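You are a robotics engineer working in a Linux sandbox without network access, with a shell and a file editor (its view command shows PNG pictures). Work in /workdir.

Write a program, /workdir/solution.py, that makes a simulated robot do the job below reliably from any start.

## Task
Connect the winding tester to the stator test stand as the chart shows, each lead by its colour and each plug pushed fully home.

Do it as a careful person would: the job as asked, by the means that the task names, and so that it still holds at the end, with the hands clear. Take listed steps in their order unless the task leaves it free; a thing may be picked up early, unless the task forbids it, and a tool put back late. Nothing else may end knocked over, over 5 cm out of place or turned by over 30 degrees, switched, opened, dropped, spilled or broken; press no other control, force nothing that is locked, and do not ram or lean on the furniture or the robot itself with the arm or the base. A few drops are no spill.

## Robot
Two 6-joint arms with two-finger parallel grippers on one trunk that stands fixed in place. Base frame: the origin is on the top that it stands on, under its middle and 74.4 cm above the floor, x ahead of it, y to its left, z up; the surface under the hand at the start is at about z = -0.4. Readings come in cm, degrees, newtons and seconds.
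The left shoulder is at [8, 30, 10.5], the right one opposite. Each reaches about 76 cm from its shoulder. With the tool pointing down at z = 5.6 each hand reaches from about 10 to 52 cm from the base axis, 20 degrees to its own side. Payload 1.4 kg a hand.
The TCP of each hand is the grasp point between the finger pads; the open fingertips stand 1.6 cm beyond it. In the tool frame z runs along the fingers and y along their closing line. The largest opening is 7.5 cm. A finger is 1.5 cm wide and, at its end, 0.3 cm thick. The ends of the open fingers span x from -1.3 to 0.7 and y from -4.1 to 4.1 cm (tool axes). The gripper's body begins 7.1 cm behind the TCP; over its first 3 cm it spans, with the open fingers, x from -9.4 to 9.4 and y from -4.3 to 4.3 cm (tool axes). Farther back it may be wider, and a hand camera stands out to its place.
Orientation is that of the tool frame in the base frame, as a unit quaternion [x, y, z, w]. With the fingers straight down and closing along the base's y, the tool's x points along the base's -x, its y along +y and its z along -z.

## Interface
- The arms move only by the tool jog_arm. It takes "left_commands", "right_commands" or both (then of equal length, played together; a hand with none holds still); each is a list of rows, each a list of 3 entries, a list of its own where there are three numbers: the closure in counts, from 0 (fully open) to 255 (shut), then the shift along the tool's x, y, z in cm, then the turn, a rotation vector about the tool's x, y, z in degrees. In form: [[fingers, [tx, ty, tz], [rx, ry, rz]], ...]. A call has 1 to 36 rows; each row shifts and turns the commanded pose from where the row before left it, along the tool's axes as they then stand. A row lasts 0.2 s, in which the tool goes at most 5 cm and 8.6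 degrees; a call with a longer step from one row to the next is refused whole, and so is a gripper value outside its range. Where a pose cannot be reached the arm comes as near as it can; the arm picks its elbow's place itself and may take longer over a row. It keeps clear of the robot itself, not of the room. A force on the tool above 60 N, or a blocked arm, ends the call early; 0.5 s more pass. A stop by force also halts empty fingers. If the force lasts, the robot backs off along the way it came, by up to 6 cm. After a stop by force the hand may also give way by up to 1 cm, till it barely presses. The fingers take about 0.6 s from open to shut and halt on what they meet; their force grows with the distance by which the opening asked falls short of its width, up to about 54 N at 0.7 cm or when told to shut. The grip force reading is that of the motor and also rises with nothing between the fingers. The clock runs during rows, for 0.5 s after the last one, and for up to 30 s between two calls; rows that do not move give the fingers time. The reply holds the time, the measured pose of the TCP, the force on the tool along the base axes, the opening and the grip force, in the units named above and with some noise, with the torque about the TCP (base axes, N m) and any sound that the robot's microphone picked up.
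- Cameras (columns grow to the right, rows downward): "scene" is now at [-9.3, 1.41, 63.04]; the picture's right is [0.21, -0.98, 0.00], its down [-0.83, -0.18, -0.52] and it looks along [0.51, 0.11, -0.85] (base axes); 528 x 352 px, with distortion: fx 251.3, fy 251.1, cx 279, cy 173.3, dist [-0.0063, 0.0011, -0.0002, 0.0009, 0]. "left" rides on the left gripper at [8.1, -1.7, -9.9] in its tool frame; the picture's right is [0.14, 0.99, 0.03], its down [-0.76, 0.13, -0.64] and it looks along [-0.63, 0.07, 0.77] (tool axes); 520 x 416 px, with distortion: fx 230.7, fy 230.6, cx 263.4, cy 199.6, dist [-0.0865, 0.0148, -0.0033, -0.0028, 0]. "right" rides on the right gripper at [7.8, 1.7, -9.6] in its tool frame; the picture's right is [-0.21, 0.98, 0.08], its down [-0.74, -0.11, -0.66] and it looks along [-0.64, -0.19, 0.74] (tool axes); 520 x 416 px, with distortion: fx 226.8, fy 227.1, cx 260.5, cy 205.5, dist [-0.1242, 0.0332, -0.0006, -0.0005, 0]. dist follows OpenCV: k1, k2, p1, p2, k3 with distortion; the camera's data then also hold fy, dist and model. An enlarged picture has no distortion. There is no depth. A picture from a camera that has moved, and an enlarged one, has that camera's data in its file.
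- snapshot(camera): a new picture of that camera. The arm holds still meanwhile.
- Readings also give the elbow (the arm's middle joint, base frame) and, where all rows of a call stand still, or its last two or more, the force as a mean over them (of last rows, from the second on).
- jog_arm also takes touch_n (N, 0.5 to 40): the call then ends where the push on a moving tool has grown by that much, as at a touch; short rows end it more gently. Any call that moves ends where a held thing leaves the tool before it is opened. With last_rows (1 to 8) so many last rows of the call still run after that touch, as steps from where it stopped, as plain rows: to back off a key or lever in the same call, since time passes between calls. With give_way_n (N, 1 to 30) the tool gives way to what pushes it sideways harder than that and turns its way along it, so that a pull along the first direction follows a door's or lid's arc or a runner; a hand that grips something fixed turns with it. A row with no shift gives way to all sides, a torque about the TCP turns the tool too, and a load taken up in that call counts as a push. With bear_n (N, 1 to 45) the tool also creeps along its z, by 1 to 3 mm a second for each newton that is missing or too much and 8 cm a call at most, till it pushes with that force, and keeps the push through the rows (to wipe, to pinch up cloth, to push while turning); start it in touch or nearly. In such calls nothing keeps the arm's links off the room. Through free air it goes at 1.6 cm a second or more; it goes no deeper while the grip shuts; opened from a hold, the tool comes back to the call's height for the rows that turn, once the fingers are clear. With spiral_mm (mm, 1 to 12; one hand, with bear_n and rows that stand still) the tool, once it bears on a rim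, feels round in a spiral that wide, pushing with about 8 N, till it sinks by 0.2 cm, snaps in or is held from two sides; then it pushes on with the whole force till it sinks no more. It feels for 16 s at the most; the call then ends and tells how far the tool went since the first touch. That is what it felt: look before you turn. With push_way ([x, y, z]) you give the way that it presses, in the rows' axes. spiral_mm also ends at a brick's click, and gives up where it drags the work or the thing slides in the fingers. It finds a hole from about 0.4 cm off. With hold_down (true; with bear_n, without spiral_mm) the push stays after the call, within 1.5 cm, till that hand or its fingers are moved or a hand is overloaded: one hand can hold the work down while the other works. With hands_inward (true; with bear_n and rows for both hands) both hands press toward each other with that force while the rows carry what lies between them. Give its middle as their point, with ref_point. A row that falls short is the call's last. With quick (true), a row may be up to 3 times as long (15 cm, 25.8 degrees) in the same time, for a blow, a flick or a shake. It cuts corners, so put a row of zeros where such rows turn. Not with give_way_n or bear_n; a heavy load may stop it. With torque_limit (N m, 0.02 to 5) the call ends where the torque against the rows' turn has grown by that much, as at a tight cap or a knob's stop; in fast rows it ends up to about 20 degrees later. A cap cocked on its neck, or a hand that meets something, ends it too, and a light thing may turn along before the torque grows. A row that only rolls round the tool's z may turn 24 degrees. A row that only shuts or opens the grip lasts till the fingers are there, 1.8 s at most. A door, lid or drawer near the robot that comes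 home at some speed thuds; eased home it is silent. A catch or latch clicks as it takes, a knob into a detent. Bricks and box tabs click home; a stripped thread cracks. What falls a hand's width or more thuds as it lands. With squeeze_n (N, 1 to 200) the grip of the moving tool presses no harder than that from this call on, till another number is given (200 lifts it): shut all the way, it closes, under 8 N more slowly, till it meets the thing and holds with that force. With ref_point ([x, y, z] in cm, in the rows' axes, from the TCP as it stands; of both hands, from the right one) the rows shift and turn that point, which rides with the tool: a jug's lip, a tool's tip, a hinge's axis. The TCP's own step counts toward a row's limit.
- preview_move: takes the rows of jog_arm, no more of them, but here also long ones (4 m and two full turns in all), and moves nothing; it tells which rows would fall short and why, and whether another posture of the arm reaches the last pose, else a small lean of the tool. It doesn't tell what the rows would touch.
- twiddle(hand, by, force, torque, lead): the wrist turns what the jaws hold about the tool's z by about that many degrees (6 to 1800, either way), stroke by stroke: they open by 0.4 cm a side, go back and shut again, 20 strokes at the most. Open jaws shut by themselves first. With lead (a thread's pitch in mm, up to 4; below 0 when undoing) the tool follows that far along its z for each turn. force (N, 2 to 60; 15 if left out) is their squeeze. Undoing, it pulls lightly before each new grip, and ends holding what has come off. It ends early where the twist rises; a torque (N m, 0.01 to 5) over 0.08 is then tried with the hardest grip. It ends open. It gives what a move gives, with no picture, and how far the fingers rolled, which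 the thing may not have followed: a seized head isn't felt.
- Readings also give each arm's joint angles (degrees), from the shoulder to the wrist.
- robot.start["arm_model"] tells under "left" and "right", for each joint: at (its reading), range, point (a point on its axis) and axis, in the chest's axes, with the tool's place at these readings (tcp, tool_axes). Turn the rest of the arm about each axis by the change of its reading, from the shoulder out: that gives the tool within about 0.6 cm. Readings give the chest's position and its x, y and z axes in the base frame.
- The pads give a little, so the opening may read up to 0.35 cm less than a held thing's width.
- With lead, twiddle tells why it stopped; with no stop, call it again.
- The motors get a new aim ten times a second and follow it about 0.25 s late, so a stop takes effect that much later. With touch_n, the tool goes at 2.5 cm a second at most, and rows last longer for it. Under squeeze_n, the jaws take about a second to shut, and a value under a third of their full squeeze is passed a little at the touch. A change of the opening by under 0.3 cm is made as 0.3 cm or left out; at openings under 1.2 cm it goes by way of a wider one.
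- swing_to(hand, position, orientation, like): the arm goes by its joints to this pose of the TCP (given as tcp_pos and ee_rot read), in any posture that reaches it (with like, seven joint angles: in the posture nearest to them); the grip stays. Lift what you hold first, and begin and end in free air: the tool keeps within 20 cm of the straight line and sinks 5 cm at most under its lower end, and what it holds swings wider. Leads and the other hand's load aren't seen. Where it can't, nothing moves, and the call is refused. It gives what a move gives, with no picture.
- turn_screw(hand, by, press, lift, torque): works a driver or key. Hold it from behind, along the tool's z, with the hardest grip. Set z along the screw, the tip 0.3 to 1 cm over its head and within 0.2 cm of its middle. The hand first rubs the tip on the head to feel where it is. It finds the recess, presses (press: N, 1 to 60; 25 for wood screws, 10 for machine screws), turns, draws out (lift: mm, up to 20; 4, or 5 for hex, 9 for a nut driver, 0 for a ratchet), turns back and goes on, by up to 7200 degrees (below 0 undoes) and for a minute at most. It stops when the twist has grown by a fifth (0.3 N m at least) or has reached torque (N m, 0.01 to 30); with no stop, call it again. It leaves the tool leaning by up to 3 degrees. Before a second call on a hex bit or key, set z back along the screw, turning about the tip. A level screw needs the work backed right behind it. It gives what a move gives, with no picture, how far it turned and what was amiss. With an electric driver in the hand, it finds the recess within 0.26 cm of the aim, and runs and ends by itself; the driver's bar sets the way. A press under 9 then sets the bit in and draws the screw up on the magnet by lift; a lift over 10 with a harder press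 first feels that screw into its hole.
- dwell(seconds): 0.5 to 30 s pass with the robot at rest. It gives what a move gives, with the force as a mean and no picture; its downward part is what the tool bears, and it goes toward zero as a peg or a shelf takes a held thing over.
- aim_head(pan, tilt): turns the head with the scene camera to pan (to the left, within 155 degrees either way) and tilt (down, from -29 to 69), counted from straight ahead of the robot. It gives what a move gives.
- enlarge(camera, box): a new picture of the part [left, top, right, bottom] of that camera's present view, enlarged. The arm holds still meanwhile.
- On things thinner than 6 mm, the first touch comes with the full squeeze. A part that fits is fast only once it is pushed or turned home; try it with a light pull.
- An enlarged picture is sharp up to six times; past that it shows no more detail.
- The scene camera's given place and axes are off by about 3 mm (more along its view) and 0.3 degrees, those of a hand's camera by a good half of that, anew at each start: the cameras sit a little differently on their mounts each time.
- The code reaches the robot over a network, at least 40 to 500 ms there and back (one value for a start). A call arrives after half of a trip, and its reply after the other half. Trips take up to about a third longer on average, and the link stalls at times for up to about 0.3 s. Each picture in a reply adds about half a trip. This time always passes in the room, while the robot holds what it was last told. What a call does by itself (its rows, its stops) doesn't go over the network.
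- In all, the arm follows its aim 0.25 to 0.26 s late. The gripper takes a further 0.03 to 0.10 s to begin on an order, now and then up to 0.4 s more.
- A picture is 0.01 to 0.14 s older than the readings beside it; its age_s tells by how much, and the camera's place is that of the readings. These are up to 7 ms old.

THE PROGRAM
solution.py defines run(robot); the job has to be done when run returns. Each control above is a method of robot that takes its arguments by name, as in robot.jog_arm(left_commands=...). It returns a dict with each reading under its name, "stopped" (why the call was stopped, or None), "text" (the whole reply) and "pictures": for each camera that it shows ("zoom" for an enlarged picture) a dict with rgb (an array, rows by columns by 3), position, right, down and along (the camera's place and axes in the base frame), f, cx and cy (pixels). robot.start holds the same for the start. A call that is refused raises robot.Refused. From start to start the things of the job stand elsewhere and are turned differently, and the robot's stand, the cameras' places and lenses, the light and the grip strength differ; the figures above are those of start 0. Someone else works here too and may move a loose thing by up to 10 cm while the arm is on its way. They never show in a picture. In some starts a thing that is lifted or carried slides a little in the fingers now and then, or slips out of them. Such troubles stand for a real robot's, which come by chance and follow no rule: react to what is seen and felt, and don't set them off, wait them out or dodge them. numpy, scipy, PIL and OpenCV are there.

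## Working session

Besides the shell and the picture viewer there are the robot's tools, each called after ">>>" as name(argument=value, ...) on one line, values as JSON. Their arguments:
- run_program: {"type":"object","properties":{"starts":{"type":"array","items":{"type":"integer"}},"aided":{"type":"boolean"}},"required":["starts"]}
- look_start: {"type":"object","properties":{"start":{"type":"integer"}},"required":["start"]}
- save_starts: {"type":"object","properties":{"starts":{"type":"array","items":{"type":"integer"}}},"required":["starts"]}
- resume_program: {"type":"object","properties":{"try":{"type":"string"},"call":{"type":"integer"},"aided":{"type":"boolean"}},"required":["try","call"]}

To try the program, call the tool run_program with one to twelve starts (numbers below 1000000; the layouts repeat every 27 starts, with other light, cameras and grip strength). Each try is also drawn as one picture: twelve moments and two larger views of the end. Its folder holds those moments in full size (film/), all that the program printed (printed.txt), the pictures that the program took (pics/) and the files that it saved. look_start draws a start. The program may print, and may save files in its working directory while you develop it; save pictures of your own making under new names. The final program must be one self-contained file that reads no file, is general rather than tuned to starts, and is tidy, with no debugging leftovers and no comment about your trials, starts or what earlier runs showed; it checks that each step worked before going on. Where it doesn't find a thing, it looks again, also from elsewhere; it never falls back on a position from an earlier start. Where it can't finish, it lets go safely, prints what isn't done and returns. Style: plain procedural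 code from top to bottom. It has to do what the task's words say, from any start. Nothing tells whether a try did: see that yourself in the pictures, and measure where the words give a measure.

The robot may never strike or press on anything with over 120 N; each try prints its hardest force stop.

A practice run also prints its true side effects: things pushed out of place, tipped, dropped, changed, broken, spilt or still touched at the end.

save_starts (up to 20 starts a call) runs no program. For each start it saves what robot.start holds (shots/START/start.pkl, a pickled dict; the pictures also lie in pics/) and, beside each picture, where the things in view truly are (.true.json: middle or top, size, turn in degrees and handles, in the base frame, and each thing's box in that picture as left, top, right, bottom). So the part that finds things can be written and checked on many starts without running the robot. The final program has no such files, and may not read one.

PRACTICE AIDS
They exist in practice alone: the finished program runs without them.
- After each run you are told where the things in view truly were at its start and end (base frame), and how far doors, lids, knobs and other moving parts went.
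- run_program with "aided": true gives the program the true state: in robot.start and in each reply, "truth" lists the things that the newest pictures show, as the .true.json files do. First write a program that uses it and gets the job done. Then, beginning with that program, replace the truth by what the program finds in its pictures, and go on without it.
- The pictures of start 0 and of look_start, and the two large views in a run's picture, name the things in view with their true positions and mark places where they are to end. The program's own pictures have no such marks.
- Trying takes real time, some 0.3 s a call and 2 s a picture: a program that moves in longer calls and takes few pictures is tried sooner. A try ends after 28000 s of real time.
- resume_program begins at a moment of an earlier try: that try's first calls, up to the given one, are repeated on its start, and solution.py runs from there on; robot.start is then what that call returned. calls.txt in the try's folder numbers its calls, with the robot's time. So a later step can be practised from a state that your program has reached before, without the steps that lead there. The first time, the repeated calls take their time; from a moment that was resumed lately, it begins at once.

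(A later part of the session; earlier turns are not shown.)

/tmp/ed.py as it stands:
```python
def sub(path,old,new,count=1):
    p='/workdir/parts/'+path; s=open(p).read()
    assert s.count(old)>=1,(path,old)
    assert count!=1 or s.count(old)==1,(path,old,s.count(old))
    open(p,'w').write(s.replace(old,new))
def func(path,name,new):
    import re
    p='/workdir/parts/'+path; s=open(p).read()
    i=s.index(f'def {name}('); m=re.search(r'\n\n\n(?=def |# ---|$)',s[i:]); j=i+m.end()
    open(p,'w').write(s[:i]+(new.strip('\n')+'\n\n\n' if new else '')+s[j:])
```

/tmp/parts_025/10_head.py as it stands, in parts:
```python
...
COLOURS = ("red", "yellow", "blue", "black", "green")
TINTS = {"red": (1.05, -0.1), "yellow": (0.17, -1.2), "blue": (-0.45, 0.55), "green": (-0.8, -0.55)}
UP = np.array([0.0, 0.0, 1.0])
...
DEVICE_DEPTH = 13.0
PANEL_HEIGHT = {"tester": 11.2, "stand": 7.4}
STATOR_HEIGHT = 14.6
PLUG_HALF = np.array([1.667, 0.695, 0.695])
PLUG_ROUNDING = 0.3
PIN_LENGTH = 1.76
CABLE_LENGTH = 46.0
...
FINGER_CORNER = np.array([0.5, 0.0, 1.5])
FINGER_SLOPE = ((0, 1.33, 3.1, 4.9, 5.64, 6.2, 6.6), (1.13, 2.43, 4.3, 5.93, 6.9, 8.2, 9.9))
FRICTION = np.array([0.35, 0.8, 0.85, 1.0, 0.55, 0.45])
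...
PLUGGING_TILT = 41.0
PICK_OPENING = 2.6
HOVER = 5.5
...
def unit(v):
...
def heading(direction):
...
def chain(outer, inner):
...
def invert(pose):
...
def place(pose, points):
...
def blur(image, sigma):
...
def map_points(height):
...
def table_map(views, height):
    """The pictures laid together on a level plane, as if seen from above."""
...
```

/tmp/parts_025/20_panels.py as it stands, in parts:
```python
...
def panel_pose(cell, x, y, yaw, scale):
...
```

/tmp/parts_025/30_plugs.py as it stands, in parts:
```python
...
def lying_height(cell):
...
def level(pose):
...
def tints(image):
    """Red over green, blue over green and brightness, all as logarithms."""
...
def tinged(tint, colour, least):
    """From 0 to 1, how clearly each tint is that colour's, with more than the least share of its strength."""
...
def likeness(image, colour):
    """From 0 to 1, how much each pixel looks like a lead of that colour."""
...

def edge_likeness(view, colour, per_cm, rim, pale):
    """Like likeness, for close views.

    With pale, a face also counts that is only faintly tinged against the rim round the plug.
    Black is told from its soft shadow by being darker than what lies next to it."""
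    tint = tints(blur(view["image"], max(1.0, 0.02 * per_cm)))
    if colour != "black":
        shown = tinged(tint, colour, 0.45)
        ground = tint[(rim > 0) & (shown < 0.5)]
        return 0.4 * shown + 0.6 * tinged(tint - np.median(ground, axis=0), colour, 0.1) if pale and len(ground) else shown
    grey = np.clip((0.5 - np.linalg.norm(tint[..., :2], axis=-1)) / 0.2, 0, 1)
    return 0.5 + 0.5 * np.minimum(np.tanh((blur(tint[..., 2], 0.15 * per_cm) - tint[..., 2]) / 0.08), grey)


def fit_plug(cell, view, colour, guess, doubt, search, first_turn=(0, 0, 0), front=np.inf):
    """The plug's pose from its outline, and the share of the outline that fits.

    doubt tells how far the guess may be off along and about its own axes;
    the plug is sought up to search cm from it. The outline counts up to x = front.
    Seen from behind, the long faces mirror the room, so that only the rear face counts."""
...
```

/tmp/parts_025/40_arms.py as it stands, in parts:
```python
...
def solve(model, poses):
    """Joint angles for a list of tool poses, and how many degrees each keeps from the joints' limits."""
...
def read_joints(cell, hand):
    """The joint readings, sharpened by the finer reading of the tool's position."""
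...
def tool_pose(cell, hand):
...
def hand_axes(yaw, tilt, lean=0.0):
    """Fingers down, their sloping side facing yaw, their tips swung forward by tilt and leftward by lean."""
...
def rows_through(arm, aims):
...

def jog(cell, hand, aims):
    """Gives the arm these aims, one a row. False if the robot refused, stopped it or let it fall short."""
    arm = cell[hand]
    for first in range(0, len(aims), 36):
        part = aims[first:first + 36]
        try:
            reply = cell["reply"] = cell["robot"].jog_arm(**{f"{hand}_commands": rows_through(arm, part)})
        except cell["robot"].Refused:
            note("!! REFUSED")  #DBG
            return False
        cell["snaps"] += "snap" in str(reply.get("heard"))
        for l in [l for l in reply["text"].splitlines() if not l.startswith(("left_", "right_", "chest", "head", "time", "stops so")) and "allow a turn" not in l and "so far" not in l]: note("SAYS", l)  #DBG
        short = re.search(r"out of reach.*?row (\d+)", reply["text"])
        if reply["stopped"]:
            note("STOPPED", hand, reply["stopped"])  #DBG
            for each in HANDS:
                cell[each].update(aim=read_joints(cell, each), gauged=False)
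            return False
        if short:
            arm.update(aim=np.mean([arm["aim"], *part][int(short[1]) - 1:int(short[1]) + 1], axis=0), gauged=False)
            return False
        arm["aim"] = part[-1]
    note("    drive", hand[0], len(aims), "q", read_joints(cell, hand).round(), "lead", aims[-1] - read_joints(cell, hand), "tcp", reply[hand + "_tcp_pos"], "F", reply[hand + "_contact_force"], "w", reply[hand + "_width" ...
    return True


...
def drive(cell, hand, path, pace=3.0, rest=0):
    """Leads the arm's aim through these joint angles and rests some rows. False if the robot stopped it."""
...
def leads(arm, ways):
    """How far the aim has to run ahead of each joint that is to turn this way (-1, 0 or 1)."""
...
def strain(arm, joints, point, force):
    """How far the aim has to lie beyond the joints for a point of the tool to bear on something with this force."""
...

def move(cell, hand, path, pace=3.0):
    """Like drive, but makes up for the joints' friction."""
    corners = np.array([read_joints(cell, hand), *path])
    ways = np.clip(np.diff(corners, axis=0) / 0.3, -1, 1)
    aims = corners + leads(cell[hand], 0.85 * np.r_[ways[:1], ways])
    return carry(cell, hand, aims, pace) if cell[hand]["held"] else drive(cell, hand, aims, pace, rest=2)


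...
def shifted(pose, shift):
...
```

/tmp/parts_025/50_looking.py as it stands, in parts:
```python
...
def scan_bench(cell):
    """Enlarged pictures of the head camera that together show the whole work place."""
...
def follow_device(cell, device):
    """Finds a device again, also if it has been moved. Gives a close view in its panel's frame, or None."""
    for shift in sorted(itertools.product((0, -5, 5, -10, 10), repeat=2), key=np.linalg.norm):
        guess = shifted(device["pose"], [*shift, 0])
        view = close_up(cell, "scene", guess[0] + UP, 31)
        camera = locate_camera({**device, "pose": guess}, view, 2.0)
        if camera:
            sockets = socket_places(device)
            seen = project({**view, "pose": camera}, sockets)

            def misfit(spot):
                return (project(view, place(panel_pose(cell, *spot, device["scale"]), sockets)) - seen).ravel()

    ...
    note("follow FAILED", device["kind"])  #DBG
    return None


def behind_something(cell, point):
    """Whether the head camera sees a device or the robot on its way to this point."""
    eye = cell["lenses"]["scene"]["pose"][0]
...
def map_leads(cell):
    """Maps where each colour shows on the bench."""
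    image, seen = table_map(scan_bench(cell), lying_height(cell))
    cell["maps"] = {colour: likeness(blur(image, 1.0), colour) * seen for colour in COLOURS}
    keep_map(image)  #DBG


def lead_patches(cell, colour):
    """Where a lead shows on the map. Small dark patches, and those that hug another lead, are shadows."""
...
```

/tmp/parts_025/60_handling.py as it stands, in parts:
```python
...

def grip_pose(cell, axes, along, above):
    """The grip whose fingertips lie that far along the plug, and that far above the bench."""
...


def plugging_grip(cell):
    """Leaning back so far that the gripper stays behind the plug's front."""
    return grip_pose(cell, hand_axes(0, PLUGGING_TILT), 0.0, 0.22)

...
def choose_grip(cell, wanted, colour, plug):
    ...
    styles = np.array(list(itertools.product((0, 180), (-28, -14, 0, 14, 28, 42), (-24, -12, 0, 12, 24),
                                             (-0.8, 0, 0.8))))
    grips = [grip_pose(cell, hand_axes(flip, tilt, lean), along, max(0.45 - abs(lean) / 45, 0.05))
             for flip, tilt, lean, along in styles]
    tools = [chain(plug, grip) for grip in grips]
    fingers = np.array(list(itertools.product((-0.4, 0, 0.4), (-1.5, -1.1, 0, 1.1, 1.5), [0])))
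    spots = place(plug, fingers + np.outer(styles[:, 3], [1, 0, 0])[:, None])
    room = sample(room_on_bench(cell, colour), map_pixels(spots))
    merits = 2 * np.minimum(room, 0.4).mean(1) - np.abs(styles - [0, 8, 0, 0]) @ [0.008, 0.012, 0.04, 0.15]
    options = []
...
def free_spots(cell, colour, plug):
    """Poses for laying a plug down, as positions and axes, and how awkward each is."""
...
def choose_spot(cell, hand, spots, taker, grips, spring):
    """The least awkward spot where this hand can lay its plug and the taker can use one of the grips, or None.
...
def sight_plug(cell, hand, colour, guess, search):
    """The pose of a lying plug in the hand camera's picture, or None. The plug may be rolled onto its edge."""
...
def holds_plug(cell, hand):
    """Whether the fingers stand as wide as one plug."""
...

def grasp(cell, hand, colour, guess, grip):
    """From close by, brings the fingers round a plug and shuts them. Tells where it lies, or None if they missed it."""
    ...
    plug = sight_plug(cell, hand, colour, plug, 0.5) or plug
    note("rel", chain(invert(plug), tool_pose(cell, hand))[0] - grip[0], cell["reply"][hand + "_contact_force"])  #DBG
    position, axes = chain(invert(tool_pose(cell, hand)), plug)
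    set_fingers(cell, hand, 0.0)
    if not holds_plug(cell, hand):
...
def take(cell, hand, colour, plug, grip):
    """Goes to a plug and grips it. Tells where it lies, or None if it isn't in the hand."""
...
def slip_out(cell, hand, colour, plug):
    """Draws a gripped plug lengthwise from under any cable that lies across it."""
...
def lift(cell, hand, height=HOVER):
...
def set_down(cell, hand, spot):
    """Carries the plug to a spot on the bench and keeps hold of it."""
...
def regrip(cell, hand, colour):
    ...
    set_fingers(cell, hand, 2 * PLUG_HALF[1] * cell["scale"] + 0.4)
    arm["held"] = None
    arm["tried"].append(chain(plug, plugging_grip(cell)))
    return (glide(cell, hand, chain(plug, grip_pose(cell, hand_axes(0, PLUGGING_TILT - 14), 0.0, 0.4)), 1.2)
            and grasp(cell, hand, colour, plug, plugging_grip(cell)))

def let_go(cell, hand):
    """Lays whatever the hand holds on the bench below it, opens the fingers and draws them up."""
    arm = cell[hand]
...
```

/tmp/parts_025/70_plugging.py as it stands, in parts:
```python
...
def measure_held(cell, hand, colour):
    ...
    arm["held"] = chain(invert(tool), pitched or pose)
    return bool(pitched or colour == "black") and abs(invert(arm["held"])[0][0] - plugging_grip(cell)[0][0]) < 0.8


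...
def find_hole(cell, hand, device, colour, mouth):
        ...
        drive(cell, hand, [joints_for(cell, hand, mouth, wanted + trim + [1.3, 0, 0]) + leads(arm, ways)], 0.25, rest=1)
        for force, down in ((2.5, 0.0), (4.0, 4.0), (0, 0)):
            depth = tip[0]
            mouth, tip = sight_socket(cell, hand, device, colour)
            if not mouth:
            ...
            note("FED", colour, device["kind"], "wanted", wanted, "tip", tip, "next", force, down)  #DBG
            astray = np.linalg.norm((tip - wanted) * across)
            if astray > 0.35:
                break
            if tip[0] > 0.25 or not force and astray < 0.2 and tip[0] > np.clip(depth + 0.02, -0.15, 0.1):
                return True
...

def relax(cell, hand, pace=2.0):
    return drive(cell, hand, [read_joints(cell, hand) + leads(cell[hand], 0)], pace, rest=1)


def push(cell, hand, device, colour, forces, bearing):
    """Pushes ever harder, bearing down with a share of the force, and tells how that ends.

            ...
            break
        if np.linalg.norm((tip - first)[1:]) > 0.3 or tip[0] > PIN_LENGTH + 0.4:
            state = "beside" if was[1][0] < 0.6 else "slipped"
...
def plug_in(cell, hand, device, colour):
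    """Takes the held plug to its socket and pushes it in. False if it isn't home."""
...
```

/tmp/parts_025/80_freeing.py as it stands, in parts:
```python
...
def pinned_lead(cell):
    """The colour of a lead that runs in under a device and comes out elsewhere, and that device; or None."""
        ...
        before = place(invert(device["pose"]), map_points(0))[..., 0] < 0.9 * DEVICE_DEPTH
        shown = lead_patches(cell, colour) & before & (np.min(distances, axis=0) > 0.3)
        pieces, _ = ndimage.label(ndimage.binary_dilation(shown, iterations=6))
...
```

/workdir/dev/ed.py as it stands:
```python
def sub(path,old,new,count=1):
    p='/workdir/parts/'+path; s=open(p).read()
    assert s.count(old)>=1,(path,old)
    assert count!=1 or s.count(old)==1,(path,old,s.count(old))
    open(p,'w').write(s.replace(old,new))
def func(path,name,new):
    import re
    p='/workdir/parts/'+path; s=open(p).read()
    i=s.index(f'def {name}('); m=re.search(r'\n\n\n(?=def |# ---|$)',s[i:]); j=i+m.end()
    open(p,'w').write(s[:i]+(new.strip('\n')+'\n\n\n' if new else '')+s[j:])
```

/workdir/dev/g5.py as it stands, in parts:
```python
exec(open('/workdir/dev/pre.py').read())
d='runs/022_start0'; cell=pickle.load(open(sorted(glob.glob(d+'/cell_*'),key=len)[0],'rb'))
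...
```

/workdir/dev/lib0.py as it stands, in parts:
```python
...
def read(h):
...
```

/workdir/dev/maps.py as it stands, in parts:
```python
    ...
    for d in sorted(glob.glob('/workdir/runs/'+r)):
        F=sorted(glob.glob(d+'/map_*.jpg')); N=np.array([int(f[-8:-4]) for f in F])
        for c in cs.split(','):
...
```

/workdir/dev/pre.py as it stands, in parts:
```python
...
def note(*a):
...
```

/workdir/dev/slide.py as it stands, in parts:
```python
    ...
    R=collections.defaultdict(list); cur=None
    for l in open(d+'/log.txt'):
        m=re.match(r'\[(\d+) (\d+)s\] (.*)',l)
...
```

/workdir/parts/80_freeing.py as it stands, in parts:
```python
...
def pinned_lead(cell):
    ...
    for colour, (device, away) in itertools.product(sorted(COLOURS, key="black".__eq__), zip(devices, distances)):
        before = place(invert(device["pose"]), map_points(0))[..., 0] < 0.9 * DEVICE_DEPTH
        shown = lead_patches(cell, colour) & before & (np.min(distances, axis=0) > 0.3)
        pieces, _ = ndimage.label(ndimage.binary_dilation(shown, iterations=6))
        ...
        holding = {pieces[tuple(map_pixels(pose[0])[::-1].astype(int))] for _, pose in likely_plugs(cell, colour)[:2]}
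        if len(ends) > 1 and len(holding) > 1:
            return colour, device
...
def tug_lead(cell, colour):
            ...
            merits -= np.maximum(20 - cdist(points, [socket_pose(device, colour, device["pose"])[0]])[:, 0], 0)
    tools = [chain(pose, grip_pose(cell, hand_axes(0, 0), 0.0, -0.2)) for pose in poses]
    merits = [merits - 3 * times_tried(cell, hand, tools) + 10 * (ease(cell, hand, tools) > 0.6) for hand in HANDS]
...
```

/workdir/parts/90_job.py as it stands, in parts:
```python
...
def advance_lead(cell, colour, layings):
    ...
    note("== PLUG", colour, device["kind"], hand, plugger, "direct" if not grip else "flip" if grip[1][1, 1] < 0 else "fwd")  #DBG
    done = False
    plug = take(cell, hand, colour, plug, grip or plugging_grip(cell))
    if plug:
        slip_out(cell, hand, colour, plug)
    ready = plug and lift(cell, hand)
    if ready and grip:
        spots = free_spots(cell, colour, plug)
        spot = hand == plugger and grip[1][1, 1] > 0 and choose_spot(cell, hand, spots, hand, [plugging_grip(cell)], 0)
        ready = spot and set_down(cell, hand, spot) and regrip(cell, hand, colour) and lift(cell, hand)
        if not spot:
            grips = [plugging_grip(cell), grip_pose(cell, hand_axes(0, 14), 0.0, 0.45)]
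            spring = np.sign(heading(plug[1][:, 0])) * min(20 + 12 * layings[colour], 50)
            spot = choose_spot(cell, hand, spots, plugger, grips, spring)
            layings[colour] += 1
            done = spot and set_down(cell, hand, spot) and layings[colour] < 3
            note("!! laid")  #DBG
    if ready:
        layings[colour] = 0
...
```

View /workdir/view/m3.png

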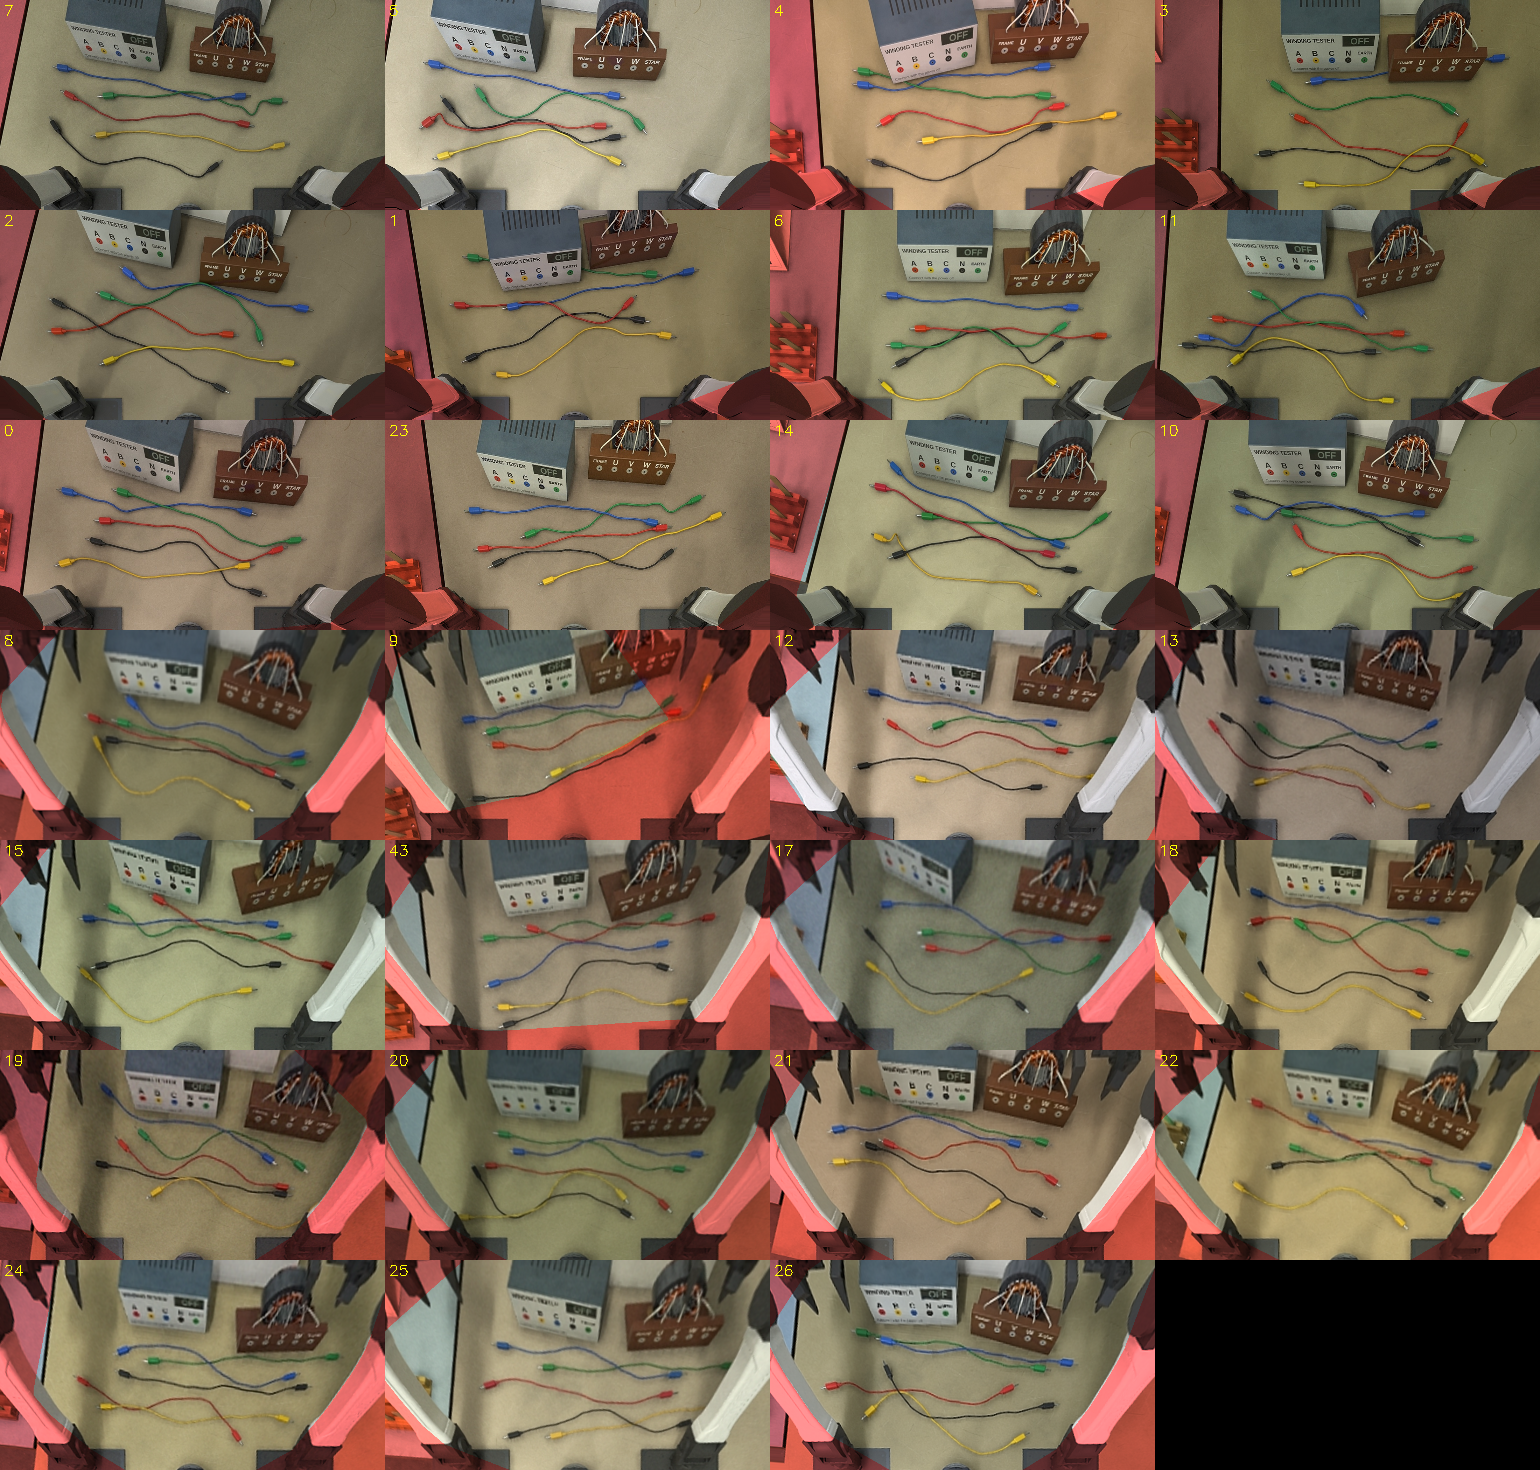

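```bash
cd /workdir && cat > /tmp/e1.py <<'E'
exec(open('/workdir/dev/ed.py').read())
sub('10_head.py','FINGER_SLOPE =','PAD = np.array([-0.2, 0.0, 1.05])\nFINGER_SLOPE =')
sub('10_head.py','PICK_OPENING = 2.6','PLUGGING_PAD = np.array([-0.2, 0.0, 1.02])\nPICK_OPENING = 2.6')
sub('10_head.py','STATOR_HEIGHT = 14.6\n','STATOR_HEIGHT = 14.6\nREAR_EDGE = {"tester": (13.0, 11.2), "stand": (10.3, STATOR_HEIGHT)}\n')
func('30_plugs.py','edge_likeness','''
def edge_likeness(view, colour, per_cm, rim, pale):
    """Like likeness, for close views.

    With pale, a face also counts that is only faintly tinged against the rim round the plug; without, only a vivid one.
    Black is told from its soft shadow by being darker than what lies next to it."""
    tint = tints(blur(view["image"], max(1.0, 0.02 * per_cm)))
    if colour == "black":
        grey = np.clip((0.5 - np.linalg.norm(tint[..., :2], axis=-1)) / 0.2, 0, 1)
        return 0.5 + 0.5 * np.minimum(np.tanh((blur(tint[..., 2], 0.15 * per_cm) - tint[..., 2]) / 0.08), grey)
    shown = tinged(tint, colour, 0.45)
    lead, ground = tint[shown > 0.5], tint[(rim > 0) & (shown < 0.5)]
    if pale and len(ground):
        return 0.4 * shown + 0.6 * tinged(tint - np.median(ground, axis=0), colour, 0.1)
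    if not pale and len(lead):
        vivid = np.percentile(np.linalg.norm(lead[:, :2], axis=1), 80) / np.linalg.norm(TINTS[colour])
        return tinged(tint, colour, max(0.45, float(vivid) / 2))
    return shown
''')
sub('40_arms.py','def jog(cell, hand, aims):','def jog(cell, hand, aims, **options):')
sub('40_arms.py','rows_through(arm, part)})','rows_through(arm, part)}, **options)')
sub('50_looking.py','''    """Maps where each colour shows on the bench."""
    image, seen = table_map(scan_bench(cell), lying_height(cell))
''','''    """Maps where each colour shows on the bench, up to a lead's length to either side of the devices."""
    image, seen = table_map(scan_bench(cell), lying_height(cell))
    middle = np.mean([device["pose"][0] for device in cell["devices"].values()], axis=0)
    seen &= np.abs(map_points(0) - middle)[..., 1] < CABLE_LENGTH
''')
func('60_handling.py','grip_pose','''
def grip_pose(cell, axes, along=0.0):
    """The grip whose pads lie that far ahead of their place for plugging, with the fingertips clear of the bench."""
    tips = np.array([FINGER_CORNER + [-x, side * (PICK_OPENING / 2 + 0.3), 0]
                     for x in (0, FINGER_SLOPE[1][0]) for side in (-1, 1)]) @ axes.T
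    x, _, z = PLUGGING_PAD - axes @ PAD
    return np.array([x + along, -tips[:, 1].mean(), max(z, 0.05 - tips[:, 2].min()) - PLUG_HALF[2] * cell["scale"]]), axes
''')
sub('60_handling.py','hand_axes(0, PLUGGING_TILT), 0.0, 0.22)','hand_axes(0, PLUGGING_TILT))')
sub('60_handling.py','''(-0.8, 0, 0.8))))
    grips = [grip_pose(cell, hand_axes(flip, tilt, lean), along, max(0.45 - abs(lean) / 45, 0.05))
             for flip, tilt, lean, along in styles]''','''(-0.6, 0, 0.4))))
    grips = [grip_pose(cell, hand_axes(flip, tilt, lean), along) for flip, tilt, lean, along in styles]''')
sub('60_handling.py','product((-0.4, 0, 0.4), (-1.5','product((-0.6, -0.2, 0.2), (-1.5')
sub('60_handling.py','[0, 8, 0, 0]) @ [0.008, 0.012, 0.04, 0.15]','[0, 14, 0, 0]) @ [0.008, 0.012, 0.04, 0.2]')
func('60_handling.py','regrip','''
def tip_back(cell, hand, colour):
    """Changes to the plugging grip: the lightly shut pads turn on the plug, which the bench keeps level."""
    arm, tool = cell[hand], tool_pose(cell, hand)
    plug = level(chain(tool, arm["held"]))
    pad, tilt = place(tool, PAD), np.degrees(np.arcsin(tool[1][:, 2] @ plug[1][:, 0]))
    turned = [plug[1] @ hand_axes(0, each) for each in (*np.linspace(tilt, PLUGGING_TILT + 4, 5), PLUGGING_TILT)]
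    path, room = solve(arm["fitted"], [(pad - axes @ PAD, axes) for axes in turned])
    ways = np.clip(np.diff(path, axis=0, prepend=path[:1]) / 0.3, -1, 1)
    aims = path + leads(arm, ways) + [strain(arm, joints, PAD, -2.5 * UP) for joints in path]
    if room.min() < 0:
        return False
    tipped = jog(cell, hand, 3 * [arm["aim"]], squeeze_n=4) and drive(cell, hand, aims, 1.2, rest=1)
    note("pivot", tilt, "pad", place(tool_pose(cell, hand), PAD) - pad, pad[2] - cell["table"], "grip", cell["reply"][hand + "_grip_force"], cell["reply"][hand + "_width"])  #DBG
    jog(cell, hand, 4 * [arm["aim"]], squeeze_n=200)
    plug = tipped and sight_plug(cell, hand, colour, shifted(plug, (place(tool_pose(cell, hand), PAD) - pad) * [1, 1, 0]), 0.8)
    if plug:
        note_grip(cell, hand, plug)
    else: note("!! pivot unseen")  #DBG
    return relax(cell, hand) and plug and holds_plug(cell, hand)


def lay_ready(cell, hand, colour, spots, taker, spring):
    """Carries the plug to one of the spots from which the taker can plug it in. False if it didn't get there."""
    spot = choose_spot(cell, hand, spots, taker, [plugging_grip(cell), grip_pose(cell, hand_axes(0, 14))], spring)
    note("!! laid")  #DBG
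    return spot and set_down(cell, hand, spot)
'''.replace('lay_ready(cell, hand, colour, spots','lay_ready(cell, hand, spots'))
sub('60_handling.py','def grasp(cell','''def note_grip(cell, hand, plug):
    """Notes how a plug that lies between the fingers sits in the hand once they have squared it up."""
    position, axes = chain(invert(tool_pose(cell, hand)), plug)
    ahead, left = unit(axes[:, 0] * [1, 0, 1]), np.array([0, np.sign(axes[1, 1]), 0])
    cell[hand]["held"] = position * [1, 0, 1], np.array([ahead, left, np.cross(ahead, left)]).T
    note("rel", place(invert((position, axes)), PAD), np.degrees(np.arcsin(ahead[2])), cell["reply"][hand + "_contact_force"])  #DBG


def grasp(cell'''.replace('note_grip','record_grip').replace('Notes how','Records how'))
sub('60_handling.py','        note_grip(','        record_grip(')
sub('60_handling.py','''    note("rel", chain(invert(plug), tool_pose(cell, hand))[0] - grip[0], cell["reply"][hand + "_contact_force"])  #DBG
    position, axes = chain(invert(tool_pose(cell, hand)), plug)
''','''    record_grip(cell, hand, plug)
''')
sub('60_handling.py','''        return None
    ahead, left = unit(axes[:, 0] * [1, 0, 1]), np.array([0, np.sign(axes[1, 1]), 0])
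    arm["held"] = position * [1, 0, 1], np.array([ahead, left, np.cross(ahead, left)]).T
    return plug
''','''        arm["held"] = None
    return arm["held"] and plug
''')
func('70_plugging.py','relax','')
sub('40_arms.py','def move(cell','''def relax(cell, hand, pace=2.0):
    """Brings the arm's aim back to where the arm is."""
    return drive(cell, hand, [read_joints(cell, hand) + leads(cell[hand], 0)], pace, rest=1)


def move(cell''')
sub('70_plugging.py','''    return bool(pitched or colour == "black") and abs(invert(arm["held"])[0][0] - plugging_grip(cell)[0][0]) < 0.8
''','''    ahead, _, above = invert(arm["held"])[0] - plugging_grip(cell)[0]
    return bool(pitched or colour == "black") and -1.1 < ahead < 0.8 and above < 0.6
''')
sub('70_plugging.py','''        for force, down in ((2.5, 0.0), (4.0, 4.0), (0, 0)):
            depth = tip[0]
''','''        depths = []
        for force, down in ((2.5, 0.0), (4.0, 4.0), (0, 0)):
''')
sub('70_plugging.py','''            astray = np.linalg.norm((tip - wanted) * across)
''','''            depths.append(tip[0])
            astray = np.linalg.norm((tip - wanted) * across)
''')
sub('70_plugging.py','np.clip(depth + 0.02, -0.15, 0.1)','np.clip(depths[0] + 0.03, -0.4, 0.1)')
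sub('70_plugging.py','''> 0.3 or tip[0] > PIN_LENGTH + 0.4:''','''> 0.3 or tip[0] > PIN_LENGTH + 0.4 or force >= 20 and tip[0] < 0.3:''')
sub('80_freeing.py','chain(pose, grip_pose(cell, hand_axes(0, 0), 0.0, -0.2))','shifted(chain(pose, grip_pose(cell, hand_axes(0, 0))), -0.75 * UP)')
sub('80_freeing.py','''        before = place(invert(device["pose"]), map_points(0))[..., 0] < 0.9 * DEVICE_DEPTH
        shown = lead_patches(cell, colour) & before & (''','''        depth = place(invert(device["pose"]), map_points(0))[..., 0]
        shown = lead_patches(cell, colour) & (depth < 0.9 * DEVICE_DEPTH) & (''')
sub('80_freeing.py','if len(ends) > 1 and len(holding) > 1:','if len(ends) > 1 and len(holding) > 1 and depth[np.isin(pieces, ends) & shown & (away < 1.5)].max() > 1.0:')
s=open('/workdir/parts/90_job.py').read()
i=s.index('    done = False\n    plug = take('); j=s.index('    let_go(cell, hand)\n    return done')
s=s[:i]+'''    done = False
    plug = take(cell, hand, colour, plug, grip or plugging_grip(cell))
    if plug:
        slip_out(cell, hand, colour, plug)
    if plug and lift(cell, hand):
        spots = free_spots(cell, colour, plug)
        spring = np.sign(heading(plug[1][:, 0])) * min(20 + 12 * layings[colour], 50)
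        spot = grip and hand == plugger and grip[1][1, 1] > 0 and choose_spot(cell, hand, spots, hand, [plugging_grip(cell)], 0)
        if grip and not spot:
            layings[colour] += 1
            done = lay_ready(cell, hand, spots, plugger, spring) and layings[colour] < 3
        elif not grip or set_down(cell, hand, spot) and tip_back(cell, hand, colour) and lift(cell, hand):
            layings[colour] = 0
            done = plug_in(cell, hand, device, colour)
            if cell[hand]["held"] and holds_plug(cell, hand):
                lay_ready(cell, hand, spots, plugger, spring)
'''+s[j:]
open('/workdir/parts/90_job.py','w').write(s)
E
python3 /tmp/e1.py && cat > /tmp/t7.py <<'E'
exec(open('/workdir/dev/pre.py').read()); VERB[0]=False
for s in (1,2,3,4,5,7):
    d=f'runs/025_start{s}'
    C=sorted(glob.glob(d+'/cell_*.pkl'),key=lambda f:int(f.split('_')[-1][:-4])); cell=pickle.load(open(C[0],'rb'))
    import re
    F=[re.sub(r'[][(),]',' ',l).split() for l in open(d+'/log.txt') if 'follow' in l]
    for n,f in enumerate(sorted(glob.glob(d+'/map_*.jpg'))[:4]):
        for w in F[2*n:2*n+2]:
            dv=cell['devices'][w[3]]; dv['pose']=panel_pose(cell,*map(float,w[6:9]),dv['scale'])
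        im=cv2.imread(f)[...,::-1].astype(np.float32)
        cell['maps']={c:likeness(blur(im,1.0),c) for c in COLOURS}
        p=pinned_lead(cell); print(s,f[-8:-4],p and (p[0],p[1]['kind']),end='; ')
    print()
E
python3 /tmp/t7.py
```

```text
1 0052 ('green', 'tester'); 1 0102 ('green', 'tester'); 1 0148 None; 1 0194 None; 
2 0052 None; 2 0095 None; 2 0141 None; 2 0227 None; 
3 0052 ('blue', 'stand'); 3 0102 ('blue', 'stand'); 3 0146 None; 3 0190 None; 
4 0052 None; 4 0098 None; 4 0144 None; 4 0178 None; 
5 0050 None; 5 0058 None; 5 0126 None; 5 0164 None; 
7 0052 None; 7 0060 None; 7 0100 None; 7 0155 None; 
```

```bash
cd /workdir && python3 - <<'E'
exec(open('/workdir/dev/ed.py').read())
sub('80_freeing.py','        if len(ends) > 1 and len(holding) > 1 and','''        if len(ends) > 1: note("pinned?", colour, len(holding), [place(invert(device["pose"]), map_points(0))[(pieces == e) & shown & (away < 1.5)][:, :2].max(0) for e in ends])  #DBG
        if len(ends) > 1 and len(holding) > 1 and''')
E
sed -i 's/VERB\[0\]=False//' /tmp/t7.py; python3 /tmp/t7.py; python3 dev/maps.py 2 0.7 025_start4:52 025_start3:146
```

```text
pinned? green 2 [array([ 9.53, 15.23]), array([  3.29, -12.12])]
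1 0052 ('green', 'tester'); pinned? green 2 [array([  3.8 , -11.71]), array([-0.91, -3.72])]
1 0102 ('green', 'tester'); 1 0148 None; 1 0194 None; 
pinned? green 2 [array([-0.4 , 12.69]), array([-0.89,  8.93])]
2 0052 None; 2 0095 None; 2 0141 None; 2 0227 None; 
pinned? blue 2 [array([  5.68, -16.02]), array([ 1.91, 13.36])]
3 0052 ('blue', 'stand'); pinned? blue 2 [array([ 2.26, 13.44]), array([-0.97,  5.29])]
3 0102 ('blue', 'stand'); pinned? blue 2 [array([ 0.22, 13.32]), array([-0.93,  5.03])]
3 0146 None; 3 0190 None; 
4 0052 None; 4 0098 None; 4 0144 None; 4 0178 None; 
5 0050 None; 5 0058 None; 5 0126 None; 5 0164 None; 
7 0052 None; 7 0060 None; 7 0100 None; 7 0155 None; 
```

View /workdir/view/m3.png

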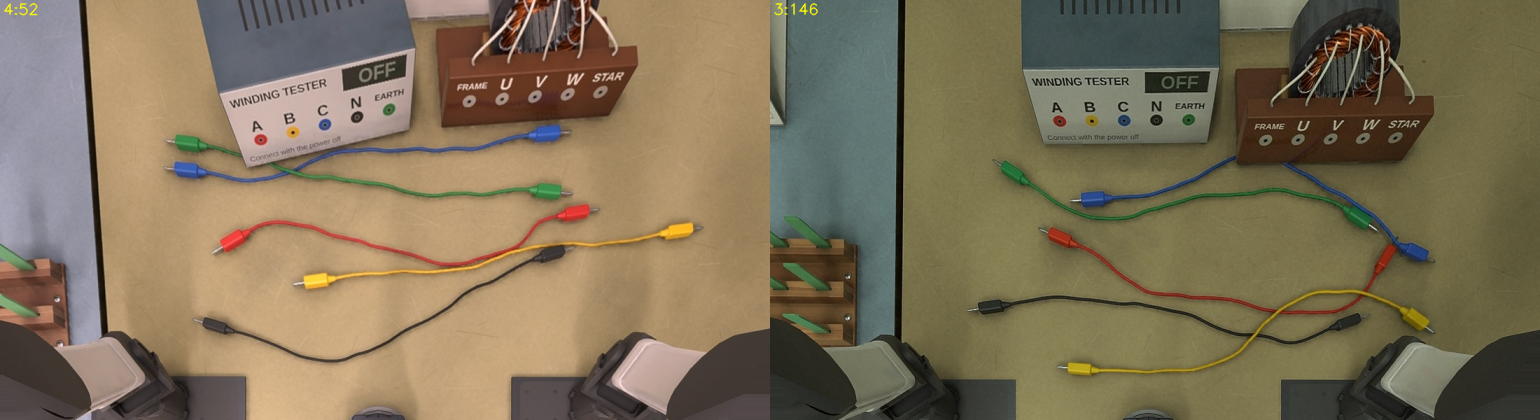

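```bash
cd /workdir && python3 - <<'E'
exec(open('/workdir/dev/ed.py').read())
sub('80_freeing.py',''' and depth[np.isin(pieces, ends) & shown & (away < 1.5)].max() > 1.0:''',':')
sub('80_freeing.py','& (np.min(distances, axis=0) > 0.3)','& ((np.min(distances, axis=0) > 0.3) | (depth < 0.2))')
sub('80_freeing.py','if len(ends) > 1: note("pinned?"','if len(ends) > 0: note("pinned?"')
E
python3 /tmp/t7.py | cut -c1-150 | head -40; grep -m4 follow runs/025_start4/log.txt | cut -c1-100
```

```text
pinned? green 2 [array([-0.47, 12.72])]
pinned? green 2 [array([ 9.53, 15.23]), array([  3.29, -12.12])]
1 0052 ('green', 'tester'); pinned? green 2 [array([-0.24, 12.9 ])]
pinned? green 2 [array([  3.8 , -11.71]), array([-0.8 , -3.72])]
1 0102 ('green', 'tester'); 1 0148 None; 1 0194 None; 
pinned? blue 2 [array([-0.97,  6.71])]
pinned? green 1 [array([-0.14, 12.69])]
2 0052 None; pinned? blue 1 [array([-1.1, 12.5])]
2 0095 None; pinned? blue 1 [array([-1.1, 12.5])]
2 0141 None; pinned? blue 1 [array([-0.6,  0.3])]
pinned? blue 1 [array([ 0.2 , -4.15])]
2 0227 None; 
pinned? blue 2 [array([-1.31,  3.94])]
pinned? blue 2 [array([  5.68, -16.02]), array([ 1.91, 13.36])]
3 0052 ('blue', 'stand'); pinned? blue 2 [array([-1.21,  3.85])]
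pinned? blue 2 [array([ 2.26, 13.44]), array([-0.77,  5.29])]
3 0102 ('blue', 'stand'); pinned? blue 2 [array([ 0.22, 13.32]), array([-0.83,  5.03])]
3 0146 ('blue', 'stand'); 3 0190 None; 
pinned? green 2 [array([-0.96,  8.33])]
4 0052 None; pinned? blue 2 [array([-1.44, -0.93])]
4 0098 None; pinned? blue 2 [array([-1.44, -0.93])]
4 0144 None; 4 0178 None; 
5 0050 None; 5 0058 None; pinned? blue 1 [array([0.2 , 2.68])]
5 0126 None; pinned? blue 1 [array([0.2 , 2.62])]
5 0164 None; 
7 0052 None; 7 0060 None; 7 0100 None; 7 0155 None; 
[45 72s] follow stand (0, 0) [ 47.25 -21.22   4.04] {'calls': 45, 'pics': 24, 'marks': 20, 'kept': 2
[46 72s] follow tester (0, 0) [43.44  7.23 13.24] {'calls': 46, 'pics': 25, 'marks': 62, 'kept': 62,
[91 149s] follow stand (0, 0) [ 47.26 -21.23   4.04] {'calls': 91, 'pics': 38, 'marks': 20, 'kept': 
[92 149s] follow tester (0, 0) [43.23  7.39 12.87] {'calls': 92, 'pics': 39, 'marks': 62, 'kept': 62
```

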